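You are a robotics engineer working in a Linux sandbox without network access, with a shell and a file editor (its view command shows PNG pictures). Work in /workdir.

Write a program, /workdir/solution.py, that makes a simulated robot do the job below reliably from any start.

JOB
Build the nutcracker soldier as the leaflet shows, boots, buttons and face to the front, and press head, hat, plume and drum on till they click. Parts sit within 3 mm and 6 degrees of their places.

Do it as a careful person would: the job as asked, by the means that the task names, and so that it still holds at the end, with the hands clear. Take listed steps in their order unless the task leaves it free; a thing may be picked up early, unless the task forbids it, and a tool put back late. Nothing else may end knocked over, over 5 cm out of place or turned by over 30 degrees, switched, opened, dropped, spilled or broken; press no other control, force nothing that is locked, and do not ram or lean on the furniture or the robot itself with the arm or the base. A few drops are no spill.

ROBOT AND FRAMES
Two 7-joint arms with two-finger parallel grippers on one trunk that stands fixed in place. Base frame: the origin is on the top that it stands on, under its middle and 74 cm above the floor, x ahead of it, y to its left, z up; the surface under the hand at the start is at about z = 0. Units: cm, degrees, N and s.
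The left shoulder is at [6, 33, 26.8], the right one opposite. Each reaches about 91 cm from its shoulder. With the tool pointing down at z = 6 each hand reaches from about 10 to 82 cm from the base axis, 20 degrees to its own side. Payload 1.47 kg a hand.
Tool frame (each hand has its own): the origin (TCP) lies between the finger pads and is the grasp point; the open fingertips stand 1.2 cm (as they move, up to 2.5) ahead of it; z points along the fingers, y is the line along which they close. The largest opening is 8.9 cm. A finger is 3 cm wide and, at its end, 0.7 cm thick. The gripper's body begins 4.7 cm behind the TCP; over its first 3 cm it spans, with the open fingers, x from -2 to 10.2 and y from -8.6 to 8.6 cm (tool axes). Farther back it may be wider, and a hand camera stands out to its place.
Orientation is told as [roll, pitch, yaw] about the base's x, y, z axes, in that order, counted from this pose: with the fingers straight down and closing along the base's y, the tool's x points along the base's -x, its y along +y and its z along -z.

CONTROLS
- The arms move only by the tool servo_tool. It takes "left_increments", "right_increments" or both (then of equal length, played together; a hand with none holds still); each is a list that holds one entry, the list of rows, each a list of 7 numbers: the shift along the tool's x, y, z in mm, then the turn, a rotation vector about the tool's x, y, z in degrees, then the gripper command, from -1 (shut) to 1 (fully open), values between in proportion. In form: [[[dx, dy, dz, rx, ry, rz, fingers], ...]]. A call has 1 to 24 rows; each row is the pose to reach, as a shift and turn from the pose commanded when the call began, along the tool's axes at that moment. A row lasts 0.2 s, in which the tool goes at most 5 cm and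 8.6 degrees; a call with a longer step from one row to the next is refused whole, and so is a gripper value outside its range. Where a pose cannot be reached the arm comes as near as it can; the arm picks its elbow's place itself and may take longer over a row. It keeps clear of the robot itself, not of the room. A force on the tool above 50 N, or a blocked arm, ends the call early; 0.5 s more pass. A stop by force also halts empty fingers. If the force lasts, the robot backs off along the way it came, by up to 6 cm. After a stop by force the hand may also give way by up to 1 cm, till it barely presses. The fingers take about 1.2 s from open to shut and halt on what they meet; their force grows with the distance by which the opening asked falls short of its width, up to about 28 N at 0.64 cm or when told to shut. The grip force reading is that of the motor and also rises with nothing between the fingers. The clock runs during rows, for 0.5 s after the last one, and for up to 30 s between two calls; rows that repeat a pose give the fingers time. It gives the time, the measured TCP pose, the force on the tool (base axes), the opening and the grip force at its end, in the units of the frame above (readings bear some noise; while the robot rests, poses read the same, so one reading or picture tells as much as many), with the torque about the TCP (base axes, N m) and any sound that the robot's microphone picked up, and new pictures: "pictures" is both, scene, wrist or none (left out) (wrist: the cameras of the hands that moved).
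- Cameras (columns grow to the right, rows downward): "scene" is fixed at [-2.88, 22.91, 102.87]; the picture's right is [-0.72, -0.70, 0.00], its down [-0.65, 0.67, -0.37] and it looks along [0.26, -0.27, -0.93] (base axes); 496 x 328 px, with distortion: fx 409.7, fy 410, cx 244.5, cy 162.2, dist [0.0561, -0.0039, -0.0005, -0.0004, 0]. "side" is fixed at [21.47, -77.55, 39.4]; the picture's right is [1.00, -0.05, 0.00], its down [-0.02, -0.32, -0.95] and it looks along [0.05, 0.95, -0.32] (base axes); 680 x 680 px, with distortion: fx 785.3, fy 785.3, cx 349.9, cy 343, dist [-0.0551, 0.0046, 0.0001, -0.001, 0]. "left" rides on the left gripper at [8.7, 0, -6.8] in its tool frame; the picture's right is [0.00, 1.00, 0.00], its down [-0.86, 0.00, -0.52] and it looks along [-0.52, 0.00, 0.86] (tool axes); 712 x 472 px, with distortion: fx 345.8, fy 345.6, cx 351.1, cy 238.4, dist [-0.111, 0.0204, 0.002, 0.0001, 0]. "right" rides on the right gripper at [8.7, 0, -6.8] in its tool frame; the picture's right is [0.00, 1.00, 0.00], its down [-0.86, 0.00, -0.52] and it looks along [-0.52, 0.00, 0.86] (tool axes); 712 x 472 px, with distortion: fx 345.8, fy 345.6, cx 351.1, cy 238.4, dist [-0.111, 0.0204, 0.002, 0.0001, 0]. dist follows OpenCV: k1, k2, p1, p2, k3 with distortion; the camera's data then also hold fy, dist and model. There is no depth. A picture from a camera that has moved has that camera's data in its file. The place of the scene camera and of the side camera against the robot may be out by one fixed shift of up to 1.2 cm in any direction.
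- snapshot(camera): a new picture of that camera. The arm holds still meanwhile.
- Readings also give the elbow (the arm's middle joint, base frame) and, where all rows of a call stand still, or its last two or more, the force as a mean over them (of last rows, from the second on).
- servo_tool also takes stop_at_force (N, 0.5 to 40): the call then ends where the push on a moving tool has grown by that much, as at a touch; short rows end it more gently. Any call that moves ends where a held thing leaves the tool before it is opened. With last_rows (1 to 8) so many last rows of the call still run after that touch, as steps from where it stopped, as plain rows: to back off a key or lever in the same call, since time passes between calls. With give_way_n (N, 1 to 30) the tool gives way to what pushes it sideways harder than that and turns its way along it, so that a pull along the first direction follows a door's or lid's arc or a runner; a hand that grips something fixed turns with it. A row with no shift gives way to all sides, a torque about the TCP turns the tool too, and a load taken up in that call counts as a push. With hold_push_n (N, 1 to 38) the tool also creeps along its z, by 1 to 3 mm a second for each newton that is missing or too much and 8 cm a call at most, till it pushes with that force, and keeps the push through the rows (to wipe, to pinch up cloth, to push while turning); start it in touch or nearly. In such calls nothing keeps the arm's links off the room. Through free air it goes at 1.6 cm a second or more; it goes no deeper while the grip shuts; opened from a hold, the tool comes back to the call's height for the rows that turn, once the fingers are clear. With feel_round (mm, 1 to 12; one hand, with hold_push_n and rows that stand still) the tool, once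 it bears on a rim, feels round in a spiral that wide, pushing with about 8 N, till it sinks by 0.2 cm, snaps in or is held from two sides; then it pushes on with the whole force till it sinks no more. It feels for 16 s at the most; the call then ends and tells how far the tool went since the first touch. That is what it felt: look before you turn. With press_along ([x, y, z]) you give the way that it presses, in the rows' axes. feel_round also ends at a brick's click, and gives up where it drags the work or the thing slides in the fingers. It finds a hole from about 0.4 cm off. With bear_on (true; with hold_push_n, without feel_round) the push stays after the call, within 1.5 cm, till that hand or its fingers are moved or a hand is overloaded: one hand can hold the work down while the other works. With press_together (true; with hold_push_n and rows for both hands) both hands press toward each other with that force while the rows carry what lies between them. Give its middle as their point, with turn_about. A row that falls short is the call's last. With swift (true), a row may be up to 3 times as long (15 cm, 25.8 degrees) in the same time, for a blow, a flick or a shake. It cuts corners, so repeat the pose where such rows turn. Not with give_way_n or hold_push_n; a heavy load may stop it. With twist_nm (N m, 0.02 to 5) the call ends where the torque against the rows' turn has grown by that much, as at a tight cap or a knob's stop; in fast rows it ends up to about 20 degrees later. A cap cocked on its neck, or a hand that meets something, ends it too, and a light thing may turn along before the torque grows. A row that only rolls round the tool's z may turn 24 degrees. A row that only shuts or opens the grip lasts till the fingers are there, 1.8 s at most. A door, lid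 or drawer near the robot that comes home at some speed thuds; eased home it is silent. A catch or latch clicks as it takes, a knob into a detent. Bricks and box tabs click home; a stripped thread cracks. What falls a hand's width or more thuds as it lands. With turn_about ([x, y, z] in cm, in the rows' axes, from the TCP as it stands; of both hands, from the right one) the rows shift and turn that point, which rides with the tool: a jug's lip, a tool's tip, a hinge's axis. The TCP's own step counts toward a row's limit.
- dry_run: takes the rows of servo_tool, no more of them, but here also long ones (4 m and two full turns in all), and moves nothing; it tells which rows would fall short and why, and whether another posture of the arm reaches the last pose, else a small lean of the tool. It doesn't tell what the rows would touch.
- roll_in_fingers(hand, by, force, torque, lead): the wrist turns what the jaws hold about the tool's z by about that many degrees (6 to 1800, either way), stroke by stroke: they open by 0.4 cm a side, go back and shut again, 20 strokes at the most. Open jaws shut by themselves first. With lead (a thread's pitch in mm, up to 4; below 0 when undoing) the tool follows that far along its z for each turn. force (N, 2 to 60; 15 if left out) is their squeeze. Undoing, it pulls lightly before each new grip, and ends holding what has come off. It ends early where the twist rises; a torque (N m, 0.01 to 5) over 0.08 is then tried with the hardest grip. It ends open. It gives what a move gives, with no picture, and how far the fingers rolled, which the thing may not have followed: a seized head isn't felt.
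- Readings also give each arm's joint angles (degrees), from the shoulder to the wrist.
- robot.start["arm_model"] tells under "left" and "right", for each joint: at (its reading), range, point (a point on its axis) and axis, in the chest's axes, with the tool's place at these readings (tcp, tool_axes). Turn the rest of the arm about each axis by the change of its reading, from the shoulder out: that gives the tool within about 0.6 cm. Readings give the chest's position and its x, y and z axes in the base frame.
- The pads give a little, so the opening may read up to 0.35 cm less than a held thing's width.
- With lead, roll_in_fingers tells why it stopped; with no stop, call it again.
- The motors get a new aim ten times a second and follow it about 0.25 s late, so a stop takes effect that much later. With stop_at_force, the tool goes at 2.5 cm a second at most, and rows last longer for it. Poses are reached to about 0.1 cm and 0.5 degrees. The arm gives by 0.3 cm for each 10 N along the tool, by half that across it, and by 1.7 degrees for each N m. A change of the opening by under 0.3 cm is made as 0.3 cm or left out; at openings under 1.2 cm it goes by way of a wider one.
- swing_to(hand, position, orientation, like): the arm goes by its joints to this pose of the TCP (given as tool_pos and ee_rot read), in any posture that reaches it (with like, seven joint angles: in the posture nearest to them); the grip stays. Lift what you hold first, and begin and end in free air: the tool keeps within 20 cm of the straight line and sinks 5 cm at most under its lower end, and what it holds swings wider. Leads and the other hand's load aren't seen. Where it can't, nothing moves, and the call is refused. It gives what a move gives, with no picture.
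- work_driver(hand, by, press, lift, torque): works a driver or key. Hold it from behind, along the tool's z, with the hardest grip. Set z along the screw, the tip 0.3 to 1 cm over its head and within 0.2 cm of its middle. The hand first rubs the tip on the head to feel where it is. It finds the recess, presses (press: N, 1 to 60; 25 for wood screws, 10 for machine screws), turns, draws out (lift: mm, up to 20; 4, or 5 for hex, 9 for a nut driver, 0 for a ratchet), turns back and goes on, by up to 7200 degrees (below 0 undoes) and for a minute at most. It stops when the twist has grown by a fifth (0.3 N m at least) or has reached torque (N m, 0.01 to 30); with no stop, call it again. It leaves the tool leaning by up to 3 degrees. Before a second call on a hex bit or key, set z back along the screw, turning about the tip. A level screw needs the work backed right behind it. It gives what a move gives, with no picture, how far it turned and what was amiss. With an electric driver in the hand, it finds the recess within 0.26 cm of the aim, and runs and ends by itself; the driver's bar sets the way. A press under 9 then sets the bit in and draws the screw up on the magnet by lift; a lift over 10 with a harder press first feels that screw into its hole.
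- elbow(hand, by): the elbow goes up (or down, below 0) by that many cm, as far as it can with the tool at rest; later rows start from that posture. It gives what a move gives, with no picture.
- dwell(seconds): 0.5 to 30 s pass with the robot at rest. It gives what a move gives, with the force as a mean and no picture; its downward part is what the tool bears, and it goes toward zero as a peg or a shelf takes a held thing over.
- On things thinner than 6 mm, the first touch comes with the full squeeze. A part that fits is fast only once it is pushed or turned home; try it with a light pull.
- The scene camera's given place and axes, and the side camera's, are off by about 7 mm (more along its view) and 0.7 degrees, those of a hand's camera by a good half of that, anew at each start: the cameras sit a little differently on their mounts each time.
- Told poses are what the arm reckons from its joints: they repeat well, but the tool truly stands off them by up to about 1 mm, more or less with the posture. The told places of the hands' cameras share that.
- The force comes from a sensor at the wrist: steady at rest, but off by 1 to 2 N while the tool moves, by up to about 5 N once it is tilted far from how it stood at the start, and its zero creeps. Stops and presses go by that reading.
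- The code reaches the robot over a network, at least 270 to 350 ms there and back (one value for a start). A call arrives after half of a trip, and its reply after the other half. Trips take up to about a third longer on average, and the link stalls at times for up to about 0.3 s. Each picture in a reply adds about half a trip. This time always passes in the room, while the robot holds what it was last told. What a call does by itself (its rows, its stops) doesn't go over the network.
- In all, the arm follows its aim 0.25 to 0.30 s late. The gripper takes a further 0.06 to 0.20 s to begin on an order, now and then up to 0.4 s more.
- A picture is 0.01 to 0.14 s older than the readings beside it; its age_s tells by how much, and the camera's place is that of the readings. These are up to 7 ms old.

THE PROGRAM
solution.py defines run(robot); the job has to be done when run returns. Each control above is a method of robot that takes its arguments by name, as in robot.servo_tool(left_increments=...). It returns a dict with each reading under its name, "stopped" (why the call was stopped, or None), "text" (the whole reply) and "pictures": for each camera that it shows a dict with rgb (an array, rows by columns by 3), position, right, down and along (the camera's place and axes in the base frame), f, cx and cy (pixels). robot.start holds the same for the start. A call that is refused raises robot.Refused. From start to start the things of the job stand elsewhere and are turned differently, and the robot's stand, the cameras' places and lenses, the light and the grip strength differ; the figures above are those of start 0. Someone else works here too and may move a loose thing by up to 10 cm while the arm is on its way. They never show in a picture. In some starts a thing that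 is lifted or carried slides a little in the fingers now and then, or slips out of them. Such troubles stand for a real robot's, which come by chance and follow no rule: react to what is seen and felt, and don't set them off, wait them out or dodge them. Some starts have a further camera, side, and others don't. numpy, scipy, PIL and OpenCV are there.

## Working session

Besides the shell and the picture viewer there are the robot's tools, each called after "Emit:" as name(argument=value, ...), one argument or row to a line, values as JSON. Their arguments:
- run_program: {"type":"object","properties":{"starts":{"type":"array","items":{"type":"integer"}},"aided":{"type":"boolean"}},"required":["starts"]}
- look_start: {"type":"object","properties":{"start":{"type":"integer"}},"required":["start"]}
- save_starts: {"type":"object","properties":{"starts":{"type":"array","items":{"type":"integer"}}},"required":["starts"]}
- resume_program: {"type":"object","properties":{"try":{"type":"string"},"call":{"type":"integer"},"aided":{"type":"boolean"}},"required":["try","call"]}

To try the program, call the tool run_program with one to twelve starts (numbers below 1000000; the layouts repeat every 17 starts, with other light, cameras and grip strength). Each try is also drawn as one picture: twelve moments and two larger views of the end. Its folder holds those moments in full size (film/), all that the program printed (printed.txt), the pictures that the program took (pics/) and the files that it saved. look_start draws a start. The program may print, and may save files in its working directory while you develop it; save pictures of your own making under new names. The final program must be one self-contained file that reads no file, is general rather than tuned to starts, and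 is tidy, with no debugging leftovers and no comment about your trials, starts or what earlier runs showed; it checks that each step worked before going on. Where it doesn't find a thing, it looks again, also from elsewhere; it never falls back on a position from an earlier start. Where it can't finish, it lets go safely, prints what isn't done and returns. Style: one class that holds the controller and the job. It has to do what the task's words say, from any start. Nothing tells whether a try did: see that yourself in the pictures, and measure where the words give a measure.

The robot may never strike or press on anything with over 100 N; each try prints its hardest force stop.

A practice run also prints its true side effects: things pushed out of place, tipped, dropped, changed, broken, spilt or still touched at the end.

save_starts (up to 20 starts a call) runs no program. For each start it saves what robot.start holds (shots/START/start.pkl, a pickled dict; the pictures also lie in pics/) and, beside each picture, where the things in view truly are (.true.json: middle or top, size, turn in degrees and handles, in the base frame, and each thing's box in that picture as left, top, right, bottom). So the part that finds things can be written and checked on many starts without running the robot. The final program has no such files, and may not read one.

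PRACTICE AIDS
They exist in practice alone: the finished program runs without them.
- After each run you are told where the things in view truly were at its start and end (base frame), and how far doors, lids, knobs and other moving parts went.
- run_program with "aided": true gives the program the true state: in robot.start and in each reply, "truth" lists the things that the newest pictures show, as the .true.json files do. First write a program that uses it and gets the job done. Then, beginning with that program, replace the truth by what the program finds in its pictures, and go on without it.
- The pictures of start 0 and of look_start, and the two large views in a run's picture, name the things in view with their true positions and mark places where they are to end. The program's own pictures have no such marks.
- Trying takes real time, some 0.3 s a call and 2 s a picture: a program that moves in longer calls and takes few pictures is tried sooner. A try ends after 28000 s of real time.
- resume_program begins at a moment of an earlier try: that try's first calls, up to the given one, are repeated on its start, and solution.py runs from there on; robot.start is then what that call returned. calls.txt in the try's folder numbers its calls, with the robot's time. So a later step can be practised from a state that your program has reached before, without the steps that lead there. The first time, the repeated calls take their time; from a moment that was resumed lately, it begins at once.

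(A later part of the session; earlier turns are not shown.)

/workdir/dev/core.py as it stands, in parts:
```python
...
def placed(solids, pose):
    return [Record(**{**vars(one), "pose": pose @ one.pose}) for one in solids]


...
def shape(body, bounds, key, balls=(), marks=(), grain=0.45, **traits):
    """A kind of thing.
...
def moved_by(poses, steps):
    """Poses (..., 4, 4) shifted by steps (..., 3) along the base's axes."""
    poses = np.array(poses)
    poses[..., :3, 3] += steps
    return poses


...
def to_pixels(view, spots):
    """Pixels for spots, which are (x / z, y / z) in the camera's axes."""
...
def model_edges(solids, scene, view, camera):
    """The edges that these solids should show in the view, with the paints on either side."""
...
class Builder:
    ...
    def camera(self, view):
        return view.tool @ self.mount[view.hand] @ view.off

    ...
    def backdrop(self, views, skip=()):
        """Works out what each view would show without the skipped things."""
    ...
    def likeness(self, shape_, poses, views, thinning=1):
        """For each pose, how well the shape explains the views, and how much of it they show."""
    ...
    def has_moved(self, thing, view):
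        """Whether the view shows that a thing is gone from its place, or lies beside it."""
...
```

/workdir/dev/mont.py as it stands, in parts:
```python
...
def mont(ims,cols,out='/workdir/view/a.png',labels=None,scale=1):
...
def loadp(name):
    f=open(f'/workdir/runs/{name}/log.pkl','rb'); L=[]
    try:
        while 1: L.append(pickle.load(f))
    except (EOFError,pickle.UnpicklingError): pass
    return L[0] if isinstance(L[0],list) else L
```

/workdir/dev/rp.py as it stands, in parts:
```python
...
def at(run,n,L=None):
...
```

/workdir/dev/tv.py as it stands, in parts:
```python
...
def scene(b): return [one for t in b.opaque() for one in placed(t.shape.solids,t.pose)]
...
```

```bash
cd /workdir/dev; cat p3_vision.py
```

```text
    # -------------------------------------------------------------------------- seeing

    def view_from(self, hand, picture):
        """A picture of this hand's camera, with what of the robot is in its way."""
        robot = STAND + [one for each in HANDS for one in placed(hand_solids(self.opening(each)), self.tool(each))]
        for each in HANDS:
            for centre in self.arm_balls(each, self.joints(each)[None])[0]:
                robot += placed([LINK], shift(*centre))
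        return Record(hand=hand, tool=self.tool(hand), rgb=picture["rgb"], robot=robot, off=np.eye(4),
                      focal=np.array([picture["f"], picture.get("fy", picture["f"])]),
                      middle=np.array([picture["cx"], picture["cy"]]),
                      distortion=picture.get("dist", [0.0] * 5), costs=None)

    def camera(self, view):
        return view.tool @ self.mount[view.hand] @ view.off

    def opaque(self, skip=()):
        return [thing for thing in self.things.values()
                if thing.pose is not None and thing.name not in skip and thing.name != "glass"]

    def backdrop(self, views, skip=()):
        """Works out what each view would show without the skipped things."""
        for view in views:
            if view.costs is None:
                depth, paint, _ = cast(view.robot, self.camera(view), GRID.reshape(-1, 2))
                view.bare = (np.float32(depth.reshape(GRID.shape[:2]) * in_picture(view, GRID, 1)),
                             np.uint8(paint.reshape(GRID.shape[:2])))
            view.depth, view.behind = view.bare[0].copy(), view.bare[1].copy()
            view.depth[0, 0], view.owner = 0, np.full(GRID.shape[:2], -1, np.int8)
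            for thing in self.opaque(skip):
                self.cover(view, thing)
            if view.costs is None:
                rate_colours(view)

    def cover(self, view, thing, solids=None):
        """Adds a thing, or some of its solids, to what the view is known to show."""
        corners = transform(inverse(self.camera(view)) @ thing.pose, thing.shape.corners)
        cells = (corners[:, :2] / np.maximum(corners[:, 2:], 0.1) - GRID[0, 0]) / GRID_STEP
        (left, top), (right, bottom) = np.maximum([cells.min(0), cells.max(0) + 2], 0).astype(int)
        box = np.s_[top:bottom, left:right]
        if GRID[box].size:
            solids = placed(solids or thing.shape.solids, thing.pose)
            depth, paint, _ = cast(solids, self.camera(view), GRID[box].reshape(-1, 2))
            nearer = (depth < view.depth[box].ravel() - 0.01).reshape(view.depth[box].shape)
            view.depth[box][nearer], view.owner[box][nearer] = depth[nearer.ravel()], THINGS.index(thing.name)
            view.behind[box][nearer] = np.minimum(paint, ANY)[nearer.ravel()]

    def likeness(self, shape_, poses, views, thinning=1):
        """For each pose, how well the shape explains the views, and how much of it they show."""
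        points = transform(poses, shape_.points[::thinning]).astype(np.float32)
        total, shown = np.zeros((2, len(poses)))
        for view in views:
            camera = self.camera(view)
            cells, depth = grid_cells(camera, points)
            gain, free = gain_at(view, shape_.paints[::thinning], cells, depth)
            eyes = transform(inverse(poses), camera[:3, 3])
            facing = np.sum(shape_.normals[::thinning] * (eyes[:, None] - shape_.points[::thinning]), -1)
            facing *= shape_.exposed[((eyes - shape_.points.mean(0)) @ DIRECTIONS.T).argmax(1), ::thinning]
            area = np.maximum(facing, 0) / depth ** 3 * (thinning * (shape_.grain / GRID_STEP) ** 2)
            total += (gain * area).sum(1)
            shown += (free * area).sum(1)
        return total, shown

    def key_spots(self, paints, height, views, region, slabs, size=0.0):
        """The places of a region ((x0, x1), (y0, y1)) where paints stand out most at this height."""
        places = np.stack(np.meshgrid(*(np.arange(*span, 0.5) for span in region), [height]), -1)[:, :, 0]
        places[..., 2] += floor_under(places, slabs)
        total = np.zeros(places.shape[:2])
        for view in views:
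            cells = grid_cells(self.camera(view), places)
            total += np.max([gain_at(view, paint, *cells)[0] for paint in paints], axis=0).clip(-0.7)
        total = ndimage.gaussian_filter(total, max(1.5, 0.4 * size))
        peaks = (total == ndimage.maximum_filter(total, 5)) & (total >= min(0.2 * total.max(), total.max()))
        return places[peaks][np.argsort(-total[peaks])[:8], :2]

    def refine_rests(self, shape_, rests, spread, views, slabs=(), tilts=(0, 180)):
        """Improves rests by random search; gives the poses of the best few that differ."""
        def merit_of(some, thinning):
            return in_chunks(lambda part: self.likeness(shape_, resting(shape_, part, slabs), views, thinning)[0],
                             some.reshape(-1, 5), 600).reshape(some.shape[:-1])

        rests = np.tile(rests, (1 + 600 // len(rests), 1)).astype(float)
        rests[:, :2] += spread[:2] * self.random.normal(size=(len(rests), 2))
        merit = merit_of(rests, 6)
        for keep, scale, thinning in ((14, 1, 6), (10, 0.7, 4), (6, 0.4, 2), (6, 0.3, 2), (4, 0.12, 1)):
            rests = rests[distinct(shape_, resting(shape_, rests, slabs), merit, keep)]
            noise = np.insert(self.random.normal(size=(len(rests), 24, 5)), 0, 0, axis=1)
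            rests = rests[:, None] + scale * noise * spread
            rests[..., 3] = rests[..., 3].clip(*tilts)
            merit = merit_of(rests, thinning)
            rests, merit = rests[np.arange(len(rests)), merit.argmax(1)], merit.max(1)
            if scale == 0.4 and shape_.tilts:
                best, leans = rests[np.argsort(-merit)[:2]], (0,)
                if spread[3]:
                    best, leans = np.vstack([best, end_for_end(shape_, best)]), (0, -10, 10)
                rests = np.array([(*rest[:3], np.clip(rest[3] + lean, *tilts), spin) for rest in best
                                  for lean in leans for spin in range(0, 1 if shape_.turns_freely else 360, 10)])
                merit = merit_of(rests, thinning)
        return list(resting(shape_, rests, slabs))

    def guesses(self, thing, views, region):
        """Likely poses of a thing in a region, standing, lying or in the rack, the best first.

        A part that was lost may have fallen: onto the rack or the plinth, or to any tilt.
        """
        shape_, poses, fallen = thing.shape, [], thing.lost and thing.kind in STEPS
        slabs = [self.things["rack"], self.things["plinth"]] if fallen else []
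        paints, height = shape_.key
        turns, swivel = ([0], 0) if shape_.turns_freely else (np.arange(0, 360, 20), 15)
        stands = [pose for stand in self.rack_stands(thing) for pose in stand @ spins(Z, turns)]
        if stands and thing.name in ("staff", "plume") and not fallen:
            merit, shown = self.likeness(shape_, np.array(stands), views)
            if (merit / (shown + 1)).max() > 0.3:
                return stands[merit.argmax()][None]
        if thing.name == "leaflet":
            rests = product(*(np.arange(*span, 1.5) for span in region), range(-105, -70, 6), [0], [0])
            poses += self.refine_rests(shape_, np.array(list(rests)), (0.7, 0.7, 3, 0, 0), views)
        elif thing.name not in ("staff", "plume"):
            size = np.ptp(shape_.corners[:, 0])
            spots, wide = self.key_spots(paints, height, views, region, slabs, size), max(0.5, size / 7)
            for tilt in (0, 180) if fallen else (0,):
                rests = np.array([(*spot, heading, tilt, 0) for spot in spots for heading in turns])
                poses += self.refine_rests(shape_, rests, (wide, wide, swivel, 0, 0), views, slabs)
        if shape_.tilts:
            spots = self.key_spots(paints, max(shape_.width / 2, 1.0), views, region, slabs)
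            lying = ((65, 90, 110) if np.ptp(shape_.tilts) > 50 else (90,), shape_.tilts)
            for tilts, limits in [lying] + [((35, 70, 110, 145), (15, 165))] * fallen:
                rests = np.array([(*spot, heading, tilt, spin) for spot in spots for heading in range(0, 360, 20)
                                  for tilt in tilts for spin in (0, 90, 180, 270)[:len(turns)]])
                poses += self.refine_rests(shape_, rests, (0.6, 0.6, 10, 6, 2 * swivel), views, slabs, limits)
        seated = [*spins(Z, turns), *ASKEW.get(thing.kind, [])]
        poses = np.array(poses + stands + [self.goal(seat) @ off for seat in self.free_seats(thing) for off in seated])
        merit = self.likeness(shape_, poses, views)[0]
        best = distinct(shape_, poses, merit, 6 if fallen else 4)
        return poses[best[merit[best] >= min(0.6 * merit.max(), merit.max())]]

    def choose(self, thing, poses, views):
        """Gives the thing that pose which, once fitted, agrees best in colours and edges.

        Tells whether that agreement is good enough to trust.
        """
        results = []
        for pose in poses:
            self.shift_stack(thing, pose)
            share = self.fit([self.at_rest(thing)], views, (4, 2))[0]
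            merit, shown = self.likeness(thing.shape, thing.pose[None], views)
            results.append((merit[0] * share, thing.pose, share > 0.5 and merit[0] > 0.3 * shown[0] + 30))
        _, pose, trusted = max(results, key=lambda result: result[0])
        self.shift_stack(thing, pose)
        return trusted

    def find_spin(self, thing, views, grouping):
        """Fits a part as it is, and turned about its axis to where the colours of its marks show.

        Shadows on the table can look like marks, so there the edges have the say. A held part
        seldom rolls, so that needs strong signs. Gives the share of the edges that is found.
        """
        poses = [thing.pose]
        if thing.shape.marks:
            self.backdrop(views, skip=[thing.name])
            for view in views:
                self.cover(view, thing, thing.shape.body)
            turned = thing.pose @ spins(Z, np.arange(0, 360, 3))
            merit = ndimage.gaussian_filter1d(self.likeness(thing.shape.marks, turned, views)[0], 0.7, mode="wrap")
            least = 0.35 * merit.max() + 0.65 * min(np.median(merit), 0)
            while len(poses) < 13 and merit.max() > least:
                poses.append(turned[merit.argmax()])
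                merit[(merit.argmax() + np.arange(-4, 5)) % len(merit)] = -np.inf
        results = []
        for pose in poses:
            self.shift_stack(thing, pose)
            group = grouping(thing)
            share = self.fit([group], views, (5, 3, 2))[0]
            colours = self.likeness(thing.shape.marks, thing.pose[None], views)[0][0] if thing.shape.marks else 0
            trust, doubt = 0.07 if thing.seat or thing.hand else 0.02, 25 if thing.hand else 3
            results.append((group.score + trust * colours - doubt * bool(results), share, thing.pose))
        _, share, pose = max(results, key=lambda result: result[0])
        self.shift_stack(thing, pose)
        return share

    def rack_stands(self, thing):
        """The poses in which the rack's holes hold this thing."""
        rack = self.things["rack"].pose
        if rack is None or thing.kind not in RACK_HOLES:
            return []
        return [rack @ shift(x, *RACK_HOLES[thing.kind]) for x in (-3, 3)]

    def free_seats(self, thing):
        """The seats for this kind of part that are empty and whose base is in place."""
        return [seat for seat in STEPS.get(thing.kind, [])
                if (seat.base == "plinth" or self.things[seat.base].seat)
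                and all(other.seat is not seat for other in self.things.values())]

    def stack(self, thing):
        """A thing and all that is seated on it, each base before what it bears."""
        return [thing] + [rider for other in self.things.values() if other.seat and other.seat.base == thing.name
                          for rider in self.stack(other)]

    def shift_stack(self, thing, pose):
        step = pose @ inverse(thing.pose)
        for rider in self.stack(thing):
            rider.pose = step @ rider.pose

    def at_rest(self, thing):
        """A thing that rests, and how far it may be off: seated, standing, set in a hole or lying."""
        middle, axis = self.middle(thing), thing.pose[:3, 2]
        lowest = transform(thing.pose, thing.shape.corners)[:, 2].min()
        if thing.seat:
            pivot, slack = thing.pose @ shift(z=thing.shape.joint), thing.shape.play
        elif abs(axis[2]) > 0.999 and (not thing.shape.tilts or lowest < 0.1):
            pivot, slack = shift(*middle), (1, 1, 0.004, 0.03, 0.03, 15)
        elif abs(axis[2]) > 0.97:
            pivot, slack = thing.pose @ shift(z=1.2), (0.2, 0.2, 0.06, 1.5, 1.5, 15)
        else:
            level = unit(np.cross(Z, axis))
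            pivot, slack = frame(level, np.cross(axis, level), axis, middle), (0.5, 0.12, 0.5, 2.5, 5, 15)
        return Record(things=self.stack(thing), frame=pivot,
                      slack=np.array(slack) * [1, 1, 1, 1, 1, 0.001 if thing.shape.turns_freely else 1])

    def fit(self, groups, views, reaches, calibrate=False):
        """Fits groups of things to the edges in the views; gives each one's share of edges found.

        The things of a group move as one, with a slack along and about the axes of its frame,
        and the group is given a score, which counts the edges found against those missed.
        With calibrate, each picture and each camera's mount may be slightly off as well.
        """
        count = len(groups)
        frames = ([group.frame for group in groups] + [view.off for view in views]
                  + [self.mount[hand] for hand in HANDS])
        priors = frames[:count] + [np.eye(4) if calibrate else view.off for view in views] + frames[-2:]
        members = [(g, thing, inverse(group.frame) @ thing.pose)
                   for g, group in enumerate(groups) for thing in group.things]
        for reach in reaches:
            give = 1.0 if calibrate else 1e-3
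            stiffness = np.concatenate([*(group.slack for group in groups),
                                        *[give * ARM_SLACK * (0.4 if reach > 4 else 1)] * len(views),
                                        *[give * MOUNT_SLACK] * 2]) ** -2.0
            scene = [one for thing in self.opaque() for one in placed(thing.shape.solids, thing.pose)]
            matches = []
            for (v, view), (g, thing, _) in product(enumerate(views), members):
                edges = model_edges(placed(thing.shape.solids, thing.pose), scene + view.robot, view, self.camera(view))
                if len(edges.spots) >= 8:
                    match_edges(view, edges, reach)
                    edges.points = transform(inverse(frames[g]), edges.points)
                    matches.append((view, edges, (g, count + v, count + len(views) + HANDS.index(view.hand))))
            for width in np.maximum(reach / np.array([2.5, 4.0, 6.0]), 0.6):
                normal = np.diag(stiffness)
                pull = -stiffness * np.concatenate([untwist(inverse(a) @ b) for a, b in zip(priors, frames)])
                for view, edges, (g, v, m) in matches:
                    rates = edge_rates(view, edges, inverse(view.tool @ frames[m] @ frames[v]) @ frames[g])
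                    slots = np.add.outer(6 * np.array([g, v, m]), np.arange(6)).ravel()
                    weight = EDGE_WEIGHT * edges.weight / (1 + (edges.miss / width) ** 2) ** 1.5
                    normal[np.ix_(slots, slots)] += rates.T @ (weight[:, None] * rates)
                    pull[slots] += rates.T @ (weight * edges.miss)
                steps = np.linalg.solve(normal, pull).reshape(-1, 6)
                frames = [pose @ twist(step) for pose, step in zip(frames, steps)]
            for g, thing, offset in members:
                thing.pose = frames[g] @ offset
            if calibrate:
                self.mount.update(zip(HANDS, frames[-2:]))
                for view, pose in zip(views, frames[count:]):
                    view.off = pose
        shares = []
        for g, group in enumerate(groups):
            miss, weight = np.hstack([np.zeros((2, 0))] + [[edges.miss, edges.weight]
                                                           for _, edges, slots in matches if slots[0] == g])
            group.score = 1.5 * np.sum(weight * np.exp(-(miss / 1.5) ** 2) - 0.35)
            shares.append(np.mean((np.abs(miss) < 1.2) & (weight > 0.2)) if len(miss) > 12 else 0.0)
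        return shares

    def find_all(self, views):
        """Finds every thing in the survey views, and with that the true mounts of the cameras."""
        self.backdrop(views)
        for thing in self.things.values():
            poses = self.guesses(thing, views, REGIONS.get(thing.name, PARTS_REGION))
            thing.pose, thing.views = poses[0], list(views)
            if thing.name == "leaflet":
                slabs = [self.things["rack"], self.things["plinth"]]
                self.fit([self.at_rest(slab) for slab in slabs], views, (10, 7, 5, 3), calibrate=True)
                self.fit([self.at_rest(thing)], views, (8, 5, 3))
                self.backdrop(views, skip=("rack", "plinth"))
                for slab in slabs:
                    self.face_right_way(slab, views)
                self.backdrop(views)
            elif thing.name != "glass":
                thing.lost = bool(thing.shape.tilts) and not self.choose(thing, poses, views)
                for view in views:
                    self.cover(view, thing)
        for thing in self.things.values():
            if thing.kind in STEPS:
                self.find_spin(thing, views, self.at_rest)
        self.calibrate(views, (3, 2))

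    def calibrate(self, views, reaches):
        """Fits the mounts of the cameras together with the places of the things."""
        known = [thing for thing in self.things.values() if thing.name not in REGIONS and not thing.lost]
        self.fit([self.at_rest(thing) for thing in known], views, reaches, calibrate=True)

    def face_right_way(self, thing, views):
        """Tells a slab from the same turned by half a turn, by its holes and what stands in them."""
        poses = thing.pose @ spins(Z, [0, 180])
        if thing.name == "rack":
            merit = [self.likeness(SHAPES["staff"], pose @ [shift(x, 7, 0.5) for x in (-3, 3)], views)[0].max()
                     for pose in poses]
        else:
            merit = self.likeness(thing.shape.marks, poses, views)[0]
        thing.pose = poses[np.argmax(merit)]
```

```bash
cd /workdir/dev; export OMP_NUM_THREADS=1 OPENBLAS_NUM_THREADS=1; cat > q50.py <<'E'
from rp import *
run='032_start1013'; L=loadp(run); ims=[];lab=[]
for t,r in L[1:]:
    if r['n'] in range(392,395) or r['n'] in range(425,429):
        if r.get('pictures'):
            b,v,r=at(run,r['n'],L); p=b.things['plume']
            im=v.rgb.copy(); sc=scene(b)+v.robot
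            e=model_edges(placed(p.shape.solids,p.pose),sc,v,b.camera(v))
            for q in to_pixels(v,e.spots): cv2.circle(im,(int(q[0]),int(q[1])),1,(0,255,255),-1)
            ims.append(im); lab.append(str(r['n']))
            b.backdrop([v],skip=['plume'])
            steps = 0.4 * np.array(list(product(range(-8, 9), range(-8, 9), [0])))
            merit, shown = b.likeness(p.shape, moved_by([p.pose] * len(steps), steps), [v], 3)
            near = np.abs(steps).max(1) < 0.5
            print(r['n'],len(e.spots),shown[near].mean(),merit[near].max(),merit.max(),steps[merit.argmax()],b.has_moved(p,v))
mont(ims,2,labels=lab)
E
python q50.py
```

```text
393 3 28.142421426825887 0.0 0.0 [-3.2 -1.6  0. ] False
394 3 14.655244038904414 0.0 0.0 [-3.2 -2.4  0. ] False
427 2 41.438681146667925 0.0 0.0 [-3.2 -1.6  0. ] False
428 3 20.27054551729809 0.0 0.0 [-3.2 -2.8  0. ] False
```

View /workdir/view/a.png

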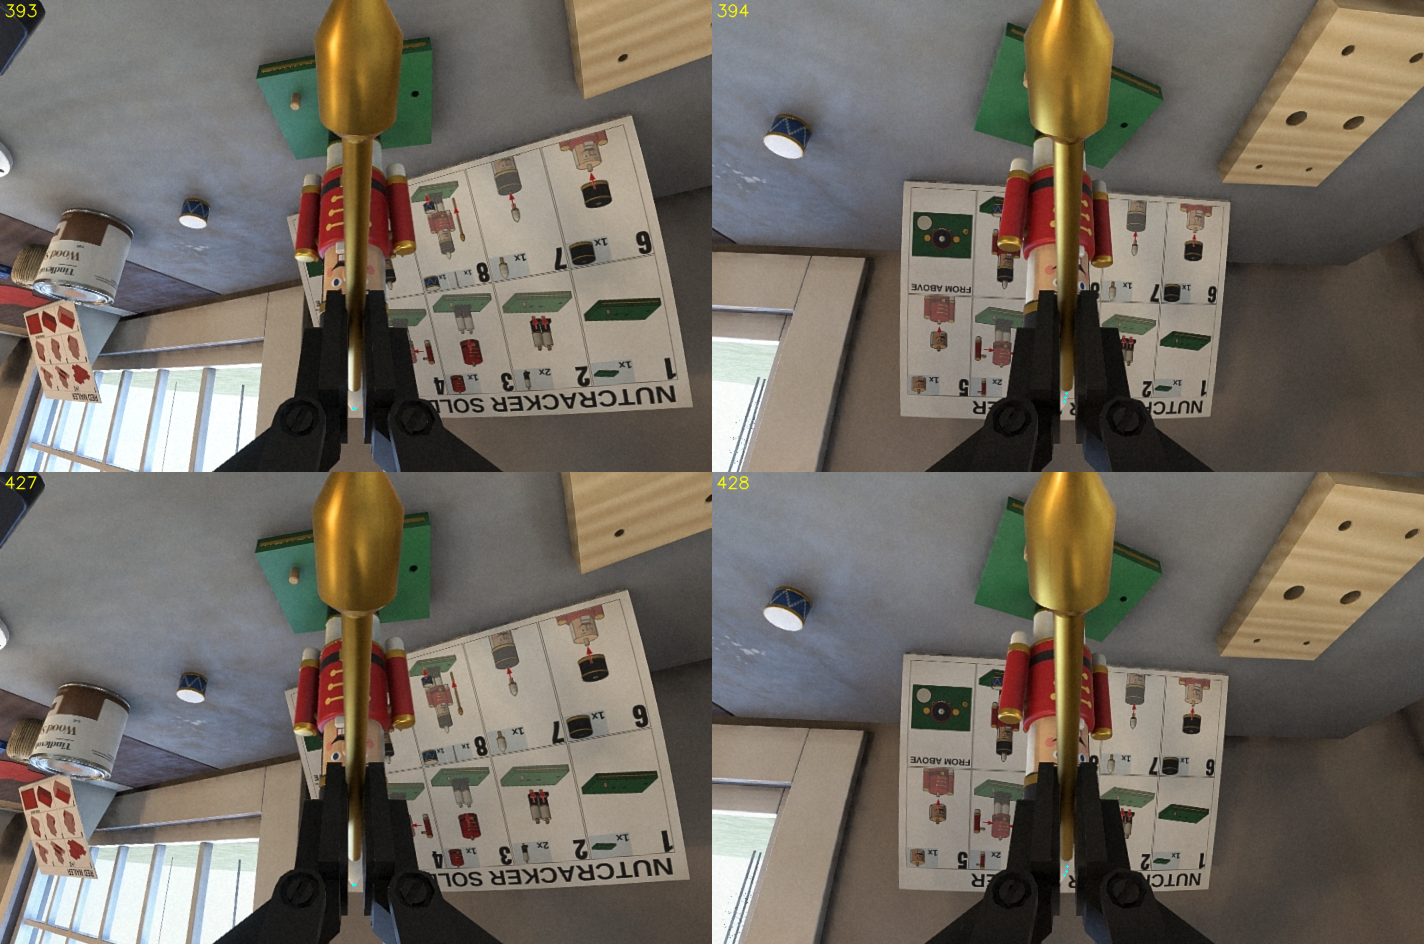

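```bash
cd /workdir/runs; grep -nE " head " 032_start117/notes.txt | cut -c1-170 | sed -n 1,22p; echo; for d in 02[3-9]_* 03*; do grep -hE " head (in|home|stirred) " $d/notes.txt 2>/dev/null | awk '{printf "%s:%s ", $4, $NF}'; grep -hE " head audit head" $d/notes.txt 2>/dev/null | head -1 | cut -d' ' -f6- | tr '\n' ' '; echo $d; done | grep home | cut -c1-150
```

```text
88:162 508 head plan 1.6 left coat 3.4 [   1.16    0.78    3.09   31.17 -101.49   23.92]
89:165 519 head inspect 0.01 0.2 []
90:169 528 head grip [-0.01  0.01 -0.    0.11  0.03  0.93]
91:169 528 head firm 0.92 97 [-0.   -0.   -0.    0.   -0.    0.06]
92:170 534 head firm 0.32 -24 [-0.02 -0.01  0.02 -0.09 -0.02 -0.04]
93:170 534 head SLID 0.96 101 [-0.29 -0.19 -0.48  3.12 -4.89 -0.85]
94:170 534 head base [0.96 0.96]
95:170 534 head line True [-0.31 -0.11  3.53  3.01 -4.95 -0.85] [ 0. -0.  0.  0.  0.  0.]
96:171 536 head firm 0.97 96 [ 0.    0.   -0.    0.   -0.05 -0.04]
97:171 536 head base [0.83 0.85]
98:171 536 head line True [ 0.04  0.01  1.65 -0.24  0.28 -0.26] [ 0.    0.   -0.    0.   -0.05 -0.04]
99:172 539 head STOP touch
100:172 539 head in [ 0.91 -0.08 -0.22 -0.25  0.37  0.07] 0.95
101:173 540 head STOP touch
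102:173 540 head home 0.87
103:177 553 head audit coat 0.67 [-0.01 -0.02  0.02] t 0.2 s 0.2 0.11
104:177 553 head gone head 0.2987012987012987
105:177 553 head recover ['head']
106:182 575 head refind head False [60.5  24.17  2.56] 0
107:188 600 head closely head False 3 [43.31 13.82 17.76] 0
108:200 644 head refind head False [-6.97 65.02  2.39] 118
109:208 667 head closely head False 2 [43.23 13.7  17.8 ] 1

in:1.39 stirred:1.39 in:1.39 stirred:1.38 in:0.97 home:0.80 0.94 [0.01 0.03 0.61] t 1.1 s -0.9 0.24 024_start1000
in:0.91 home:0.52 0.79 [-0.01 -0.08  0.65] t 0.8 s 0.2 0.34 024_start1001
in:0.96 home:0.51 0.94 [ 0.   -0.    0.54] t 0.3 s 0.5 0.09 024_start1003
in:1.30 stirred:1.29 in:1.30 stirred:1.31 in:1.28 stirred:1.32 in:1.33 stirred:1.33 in:1.32 stirred:1.31 in:1.32 stirred:1.31 in:1.37 stirred:1.38 in:
in:0.99 home:0.57 0.94 [-0.   -0.02  0.56] t 0.1 s 0.5 0.09 024_start1006
in:0.93 home:0.62 0.97 [-0.   -0.01  0.56] t 0.2 s -0.1 0.07 024_start1007
in:0.99 home:0.58 0.95 [-0.02  0.01  0.49] t 0.2 s 0.3 0.08 024_start106
in:0.94 home:0.81 0.97 [-0.01  0.03  0.58] t 0.0 s 0.2 0.09 024_start109
in:0.96 home:0.51 0.96 [-0.   -0.02  0.54] t 0.3 s 8.2 1.37 026_start1004
in:0.42 home:0.42 in:0.98 home:0.80 0.95 [-0.01  0.01  0.65] t 0.2 s 0.4 0.08 026_start1005
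in:0.94 home:0.84 0.95 [ 0.01 -0.02  0.64] t 0.1 s -0.2 0.08 026_start1008
in:0.92 home:0.68 0.95 [0.01 0.1  0.52] t 0.2 s -1.4 0.34 026_start1009
in:0.94 home:0.54 0.97 [0.   0.02 0.49] t 0.4 s -0.0 0.07 026_start101
in:0.93 home:0.78 0.93 [-0.03 -0.    0.6 ] t 0.4 s 1.0 0.18 026_start103
in:0.94 home:0.50 0.96 [ 0.01 -0.02  0.55] t 0.1 s 0.4 0.07 026_start105
in:0.96 home:0.53 0.96 [0.01 0.03 0.49] t 0.3 s 0.0 0.09 026_start106
in:0.04 home:0.05 in:0.92 home:0.51 0.97 [-0.    0.08  0.45] t 0.2 s 0.2 0.27 026_start109
in:0.96 home:0.51 0.95 [-0.02 -0.01  0.56] t 0.2 s 1.2 0.20 030_start1010
in:0.90 home:0.71 0.97 [-0.   -0.03  0.71] t 0.2 s 0.8 0.13 030_start1011
in:0.95 home:0.55 0.97 [-0.   -0.01  0.52] t 0.2 s -0.4 0.08 030_start106
in:0.98 home:0.57 0.94 [ 0.   -0.    0.55] t 0.1 s -0.0 0.02 030_start107
in:0.96 home:0.79 0.92 [-0.   -0.    0.62] t 0.2 s -0.1 0.04 030_start108
in:0.91 home:0.48 0.97 [-0.06 -0.02  0.53] t 0.2 s 0.1 0.22 030_start110
in:0.92 home:0.75 0.91 [-0.01 -0.01  0.61] t 0.3 s 1.0 0.17 030_start111
in:0.93 home:0.76 0.95 [ 0.   -0.    0.73] t 0.2 s 0.6 0.10 030_start112
in:0.98 home:0.77 0.89 [-0.02 -0.03  0.62] t 0.6 s 0.9 0.18 031_start1006
in:0.98 home:0.79 0.93 [-0.   -0.01  0.65] t 0.2 s 1.6 0.27 031_start1012
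in:0.93 home:0.75 0.91 [-0.05  0.01  0.59] t 0.4 s 1.0 0.22 031_start103
in:0.93 home:0.52 0.94 [-0.01 -0.04  0.55] t 0.4 s -0.2 0.15 031_start105
in:0.96 home:0.51 0.95 [ 0.01 -0.02  0.56] t 0.1 s -0.4 0.08 031_start106
in:0.94 home:0.60 0.95 [0.   0.01 0.58] t 0.3 s 0.2 0.06 031_start107
in:0.94 home:0.81 0.91 [0.   0.01 0.61] t 0.3 s -0.1 0.05 031_start108
in:0.95 home:0.51 0.96 [-0.02 -0.    0.5 ] t 0.1 s 0.7 0.12 031_start110
in:0.90 home:0.51 0.95 [0.02 0.01 0.51] t 0.1 s 0.1 0.08 031_start112
in:0.92 home:0.53 0.94 [ 0.01 -0.01  0.53] t 0.1 s -0.5 0.08 032_start1013
in:0.95 home:0.59 0.90 [-0.    0.08  0.49] t 0.4 s 0.5 0.25 032_start1015
in:0.91 home:0.52 0.95 [0.01 0.   0.54] t 0.2 s 0.7 0.12 032_start113
in:0.99 home:0.55 0.96 [0.01 0.01 0.53] t 0.2 s -0.2 0.06 032_start114
in:0.98 home:0.83 0.94 [ 0.   -0.01  0.64] t 0.2 s 0.2 0.05 032_start115
in:0.96 home:0.54 0.95 [-0.01 -0.07  0.63] t 0.2 s 0.4 0.27 032_start116
in:0.95 home:0.87 032_start117
in:0.94 home:0.81 0.95 [-0.03  0.05  0.62] t 1.4 s -0.1 0.24 032_start118
in:0.97 home:0.55 0.92 [-0.    0.01  0.54] t 0.5 s -0.3 0.10 032_start119
```

```bash
cd /workdir/dev; grep -n "STEPS = " -A32 p0b_shapes.py; grep -n "ASKEW" -B1 -A8 p0b_shapes.py | head -60; grep -n '"head": ' -A16 p0b_shapes.py | head -50;  sed -n 215,250p p2_motion.py
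```

```text
190:STEPS = {
191-    "leg": [seat_on("plinth", shift(x, 0.8, PLINTH_TOP - 1.3), 1.3) for x in (1.25, -1.25)],
192-    "coat": [seat_on("plinth", shift(0, 0.8, 8.8), 1.3)],
193-    "arm": [seat_on("coat", turn(Z, side) @ shift(3.45, 0, -0.9), 1.6, way=X) for side in (0, 180)],
194-    "head": [seat_on("coat", shift(z=6.4), 1.3, clicks=True)],
195-    "hat": [seat_on("head", shift(z=3.8), 1.3, clicks=True)],
196-    "plume": [seat_on("hat", shift(z=2.6), 1.2, clicks=True)],
197-    "staff": [seat_on("plinth", shift(-5.6, -1.2, 0.42), 1.38)],
198-    "drum": [seat_on("plinth", shift(4.3, -2.8, PLINTH_TOP), 1.3, clicks=True)],
199-}
200-
201-
202-# ------------------------------------------------------------------------------ grasps
203-
204-# How much wider than a part the fingers open to take it, to take it in a tight place and to let it go.
205-GAPE, NARROW_GAPE, RELEASE = 1.6, 0.7, 1.1
206-EASING = 0.25  # by so much the fingers open first, so that they guide the staff without gripping it
207-STAFF_HOLDS = ((10.5, 60), (10.5, 75), (10.5, 90), (8.5, 45), (8.5, 75))  # heights and slants that miss its knob
208-# Where a peg is tried, beside its place as seen, and turned by how much. The figure rides up over
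209-# an arm's peg that is a little high, but is pushed away by one that is low.
210-PEG_TRIES = [((0, 0, 0), 0)] * 2 + [(0.22 * turn(Z, angle)[:3, 0], 0) for angle in (0, 180, 90, 270)]
211-ARM_TRIES = [((0, 0, up), spin) for up, spin in ((0.09, 0), (0.17, 0), (0.11, 4), (0.11, -4),
212-                                                 (0.03, 0), (0.11, 8), (0.11, -8), (0.26, 0))]
213-# How a part may sit in its seat other than home: a staff leans, an arm stands off, sags and swings.
214-ASKEW = {"staff": [turn(Z, way) @ turn(X, 2.7) for way in range(0, 360, 60)],
215-         "arm": [shift(out, 0, 6 - 0.2 * out) @ turn(Y, 7 * out) @ turn(X, swing) @ shift(z=-6.0)
216-                 for out in (0, 0.45, 0.9) for swing in range(-21, 22, 7)]}
217-STIRRING = np.array([0.055 * min(3, row, 22 - row) * turn(Z, 35 * row)[:3, 0] for row in range(1, 23)])
218-SLANTS = np.arange(-150, 151, 15)
219-AZIMUTHS = np.arange(0, 360, 15)
220-
221-
222-def grasp_choices(shape_, pose):
213-# How a part may sit in its seat other than home: a staff leans, an arm stands off, sags and swings.
214:ASKEW = {"staff": [turn(Z, way) @ turn(X, 2.7) for way in range(0, 360, 60)],
215-         "arm": [shift(out, 0, 6 - 0.2 * out) @ turn(Y, 7 * out) @ turn(X, swing) @ shift(z=-6.0)
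216-                 for out in (0, 0.45, 0.9) for swing in range(-21, 22, 7)]}
217-STIRRING = np.array([0.055 * min(3, row, 22 - row) * turn(Z, 35 * row)[:3, 0] for row in range(1, 23)])
218-SLANTS = np.arange(-150, 151, 15)
219-AZIMUTHS = np.arange(0, 360, 15)
220-
221-
222-def grasp_choices(shape_, pose):
142:    "head": shape(
143-        [rod(0, 3.8, 2.1, SKIN), peg(3.8, 5.1)],
144-        [bound(0, 3.8, 2.15), bound(3.8, 5.1, 0.4), block((-0.3, 0.3), (-2.66, -1.7), (1.7, 2.8)),
145-         block((-0.85, 0.85), (-2.44, -1.5), (0, 0.8))], ([SKIN, WHITE], 2.0),
146-        drum_balls(0, 3.8, 2.2) + column(4.0, 4.7, 0.4) + [(0, -2.2, 2.25, 0.6)],
147-        marks=[rod(0.32, 3.7, 2.19, WHITE, arc=(70, 290)),
148-               block((-0.3, 0.3), (-2.64, -1.7), (1.7, 2.8), SKIN, rounding=0.2),
149-               block((-0.85, 0.85), (-2.44, -1.5), (0, 0.8), WHITE, rounding=0.18),
150-               rod(0.86, 1.28, 2.12, WHITE, arc=(-19, 19)), rod(1.35, 1.65, 2.12, BLACK, arc=(-22, 22))]
151-        + [dot(2.12, side * 23.3, 2.72, 0.23, BLUE) for side in (-1, 1)],
152-        grain=0.28, tilts=(86, 94), width=4.3, shaft=(0.3, 3.7), holds=(1.8, 2.3, 2.8), front=(-Y, 70)),
153-    "hat": shape(
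154-        [lathe([(2.29, 0)] + rounded(2.28, 3.8, 0.18), BLACK), rod(0.01, 0.73, 2.31, GOLD),
155-         rod(3.1, 3.45, 2.31, GOLD), bore(0, 0, 3.8, 0.38)],
156-        [bound(0, 3.8, 2.3)], ([BLACK], 2.0), drum_balls(0, 3.8, 2.3),
157-        tilts=(88, 92), turns_freely=True, width=4.6, shaft=(0.2, 3.6), holds=(1.9, 2.4, 2.9)),
158-    "drum": shape(
--
180:PRESS_AT = {"head": (3.8, 1.4), "hat": (3.8, 0.0), "plume": (3.6, 0.5), "drum": (2.77, 0.0)}
181-PARTS_REGION, WHOLE_TABLE = ((-6, 62), (-42, 58)), ((-12, 72), (-60, 74))
182-
183-
184-def seat_on(base, offset, depth, way=Z, clicks=False, any_spin=False):
185-    """Where a part goes: its pose on a base, how deep its joint is and the way out of it."""
186-    return Record(base=base, offset=offset, depth=depth, way=way, clicks=clicks, any_spin=any_spin)
187-
188-
189-# The steps of the leaflet.
190-STEPS = {
191-    "leg": [seat_on("plinth", shift(x, 0.8, PLINTH_TOP - 1.3), 1.3) for x in (1.25, -1.25)],
192-    "coat": [seat_on("plinth", shift(0, 0.8, 8.8), 1.3)],
193-    "arm": [seat_on("coat", turn(Z, side) @ shift(3.45, 0, -0.9), 1.6, way=X) for side in (0, 180)],
194:    "head": [seat_on("coat", shift(z=6.4), 1.3, clicks=True)],
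195-    "hat": [seat_on("head", shift(z=3.8), 1.3, clicks=True)],
196-    "plume": [seat_on("hat", shift(z=2.6), 1.2, clicks=True)],
197-    "staff": [seat_on("plinth", shift(-5.6, -1.2, 0.42), 1.38)],
198-    "drum": [seat_on("plinth", shift(4.3, -2.8, PLINTH_TOP), 1.3, clicks=True)],
199-}
200-
201-
202-# ------------------------------------------------------------------------------ grasps
203-
204-# How much wider than a part the fingers open to take it, to take it in a tight place and to let it go.
205-GAPE, NARROW_GAPE, RELEASE = 1.6, 0.7, 1.1
206-EASING = 0.25  # by so much the fingers open first, so that they guide the staff without gripping it
207-STAFF_HOLDS = ((10.5, 60), (10.5, 75), (10.5, 90), (8.5, 45), (8.5, 75))  # heights and slants that miss its knob
208-# Where a peg is tried, beside its place as seen, and turned by how much. The figure rides up over
209-# an arm's peg that is a little high, but is pushed away by one that is low.
210-PEG_TRIES = [((0, 0, 0), 0)] * 2 + [(0.22 * turn(Z, angle)[:3, 0], 0) for angle in (0, 180, 90, 270)]
    def call(self, control, **arguments):
        """Runs a control, and keeps track of clicks and of what the hands hold."""
        reply = getattr(self.robot, control)(**arguments)
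        if "left_tool_pos" in reply:
            self.state = reply
        self.snaps += any(sound in str(reply.get("heard")) for sound in ("snap", "click"))
        for thing in self.things.values():
            if thing.hand:
                self.shift_stack(thing, self.tool(thing.hand) @ thing.grip)
                if self.opening(thing.hand) < max(0.4 * thing.gripped, thing.gripped - 0.8):
                    self.note('DROPPED', thing.name)
                    self.dropped.append((thing.hand, thing))
                    thing.hand, thing.seat, thing.lost = None, None, True
                    thing.pose = shift(*thing.pose[:2, 3])
        return reply

    def servo(self, hand, poses, **options):
        """Runs rows through these poses, and keeps track of the pose that is commanded.

        The arm lands a little beside its aim each time, so the aim is known better than one
        reading tells it.
        """
        steps, before = inverse(self.aim[hand]) @ poses, self.force(hand)
        fingers = np.full((len(steps), 1), np.clip(2 * self.asked[hand] / FULL_OPENING - 1, -1, 1))
        rows = np.hstack([10 * steps[:, :3, 3], rotation_vector(steps), fingers]).tolist()
        reply = self.call("servo_tool", **{hand + "_increments": [rows + rows[-1:]]}, **options)
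        miss = untwist(inverse(poses[-1]) @ self.tool(hand))
        pushing = max(np.linalg.norm(before), np.linalg.norm(self.force(hand))) > 4
        astray = np.linalg.norm(miss * [1, 1, 1, 0.2, 0.2, 0.2]) > (1.6 if pushing else 0.35)
        if reply["stopped"] or astray or "hold_push_n" in options:
            self.aim[hand], self.landings[hand] = self.tool(hand), 1
        elif pushing:
            self.aim[hand] = poses[-1]
        else:
            self.landings[hand] += 1
            self.aim[hand] = poses[-1] @ twist(miss / min(self.landings[hand], 8))
```

```bash
cd /workdir/dev; export OMP_NUM_THREADS=1 OPENBLAS_NUM_THREADS=1; cat > q51.py <<'E'
from rp import *
run=sys.argv[1]; name=sys.argv[2]; L=loadp(run)
for t,r in L[1:]:
    if int(sys.argv[3])<=r['n']<=int(sys.argv[4]):
        h=[x for x in r['belief'].values() if x[1]]
        tr=[x for x in r.get('truth',[]) if name in x.get('name','')]
        p=r['belief'][name][0]
        print(r['n'],t if isinstance(t,str) else '',np.round(r['left_wrist_force'],1),np.round(r['right_wrist_force'],1),r['left_opening'],r['right_opening'],np.round(p[:3,3],2),r['stopped'] and r['stopped'][:20], [{k:v for k,v in x.items() if k not in('box','size','handles','name')} for x in tr][:1])
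E
python q51.py 032_start117 head 170 177; H=90 python rp.py 032_start117 head 171 176 177 187
```

```text
170 head [-0.6 -0.2 -0.2] [0.3 0.4 0.6] 4.13 2.76 [43.19 13.74 19.23] None [{'centre': [43.6, 13.0, 21.2], 'yaw': 69.0, 'tilt': 6, 'foot_top_z': [18.4, 24.1]}]
171 head [-0.7 -0.3 -0.7] [0.3 0.3 0.5] 4.13 2.76 [43.29 13.73 16.88] None [{'centre': [43.5, 13.7, 19.4], 'yaw': 70.0, 'tilt': 0, 'foot_top_z': [16.8, 21.9]}]
172 head [-0.7  0.   0.7] [0.3 0.2 0.8] 4.13 2.76 [43.35 13.77 16.18] stopped in row 7 (le [{'centre': [43.6, 13.7, 18.7], 'yaw': 70.0, 'tilt': 0, 'foot_top_z': [16.1, 21.2]}]
173 head [-0.9 -0.2  0.7] [0.3 0.3 0.5] 4.13 2.76 [43.37 13.76 16.1 ] stopped in row 4 (le [{'centre': [43.6, 13.7, 18.6], 'yaw': 70.0, 'tilt': 0, 'foot_top_z': [16.0, 21.1]}]
174 head [-0.6 -0.4 -0.4] [0.3 0.5 0.4] 5.4 2.76 [43.3 13.7 16.1] None [{'centre': [44.0, 13.7, 18.7], 'yaw': 71.0, 'tilt': 11, 'foot_top_z': [15.6, 21.8]}]
175 head [-0.5 -0.4 -0.3] [0.3 0.2 0.5] 5.4 2.76 [43.3 13.7 16.1] None [{'centre': [44.2, 14.8, 18.4], 'yaw': 81.0, 'tilt': 31, 'foot_top_z': [14.8, 22.0]}]
176 head [-0.8 -0.3  0.2] [0.  0.4 0.4] 5.4 2.76 [43.3 13.7 16.1] None [{'centre': [44.2, 14.8, 18.4], 'yaw': 81.0, 'tilt': 31, 'foot_top_z': [14.8, 22.0]}]
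177 head [-0.8 -0.6 -0.4] [0.1 0.3 0.5] 5.4 2.76 [43.3 13.7 16.1] None [{'centre': [44.2, 14.8, 18.4], 'yaw': 81.0, 'tilt': 31, 'foot_top_z': [14.8, 22.0]}]
```

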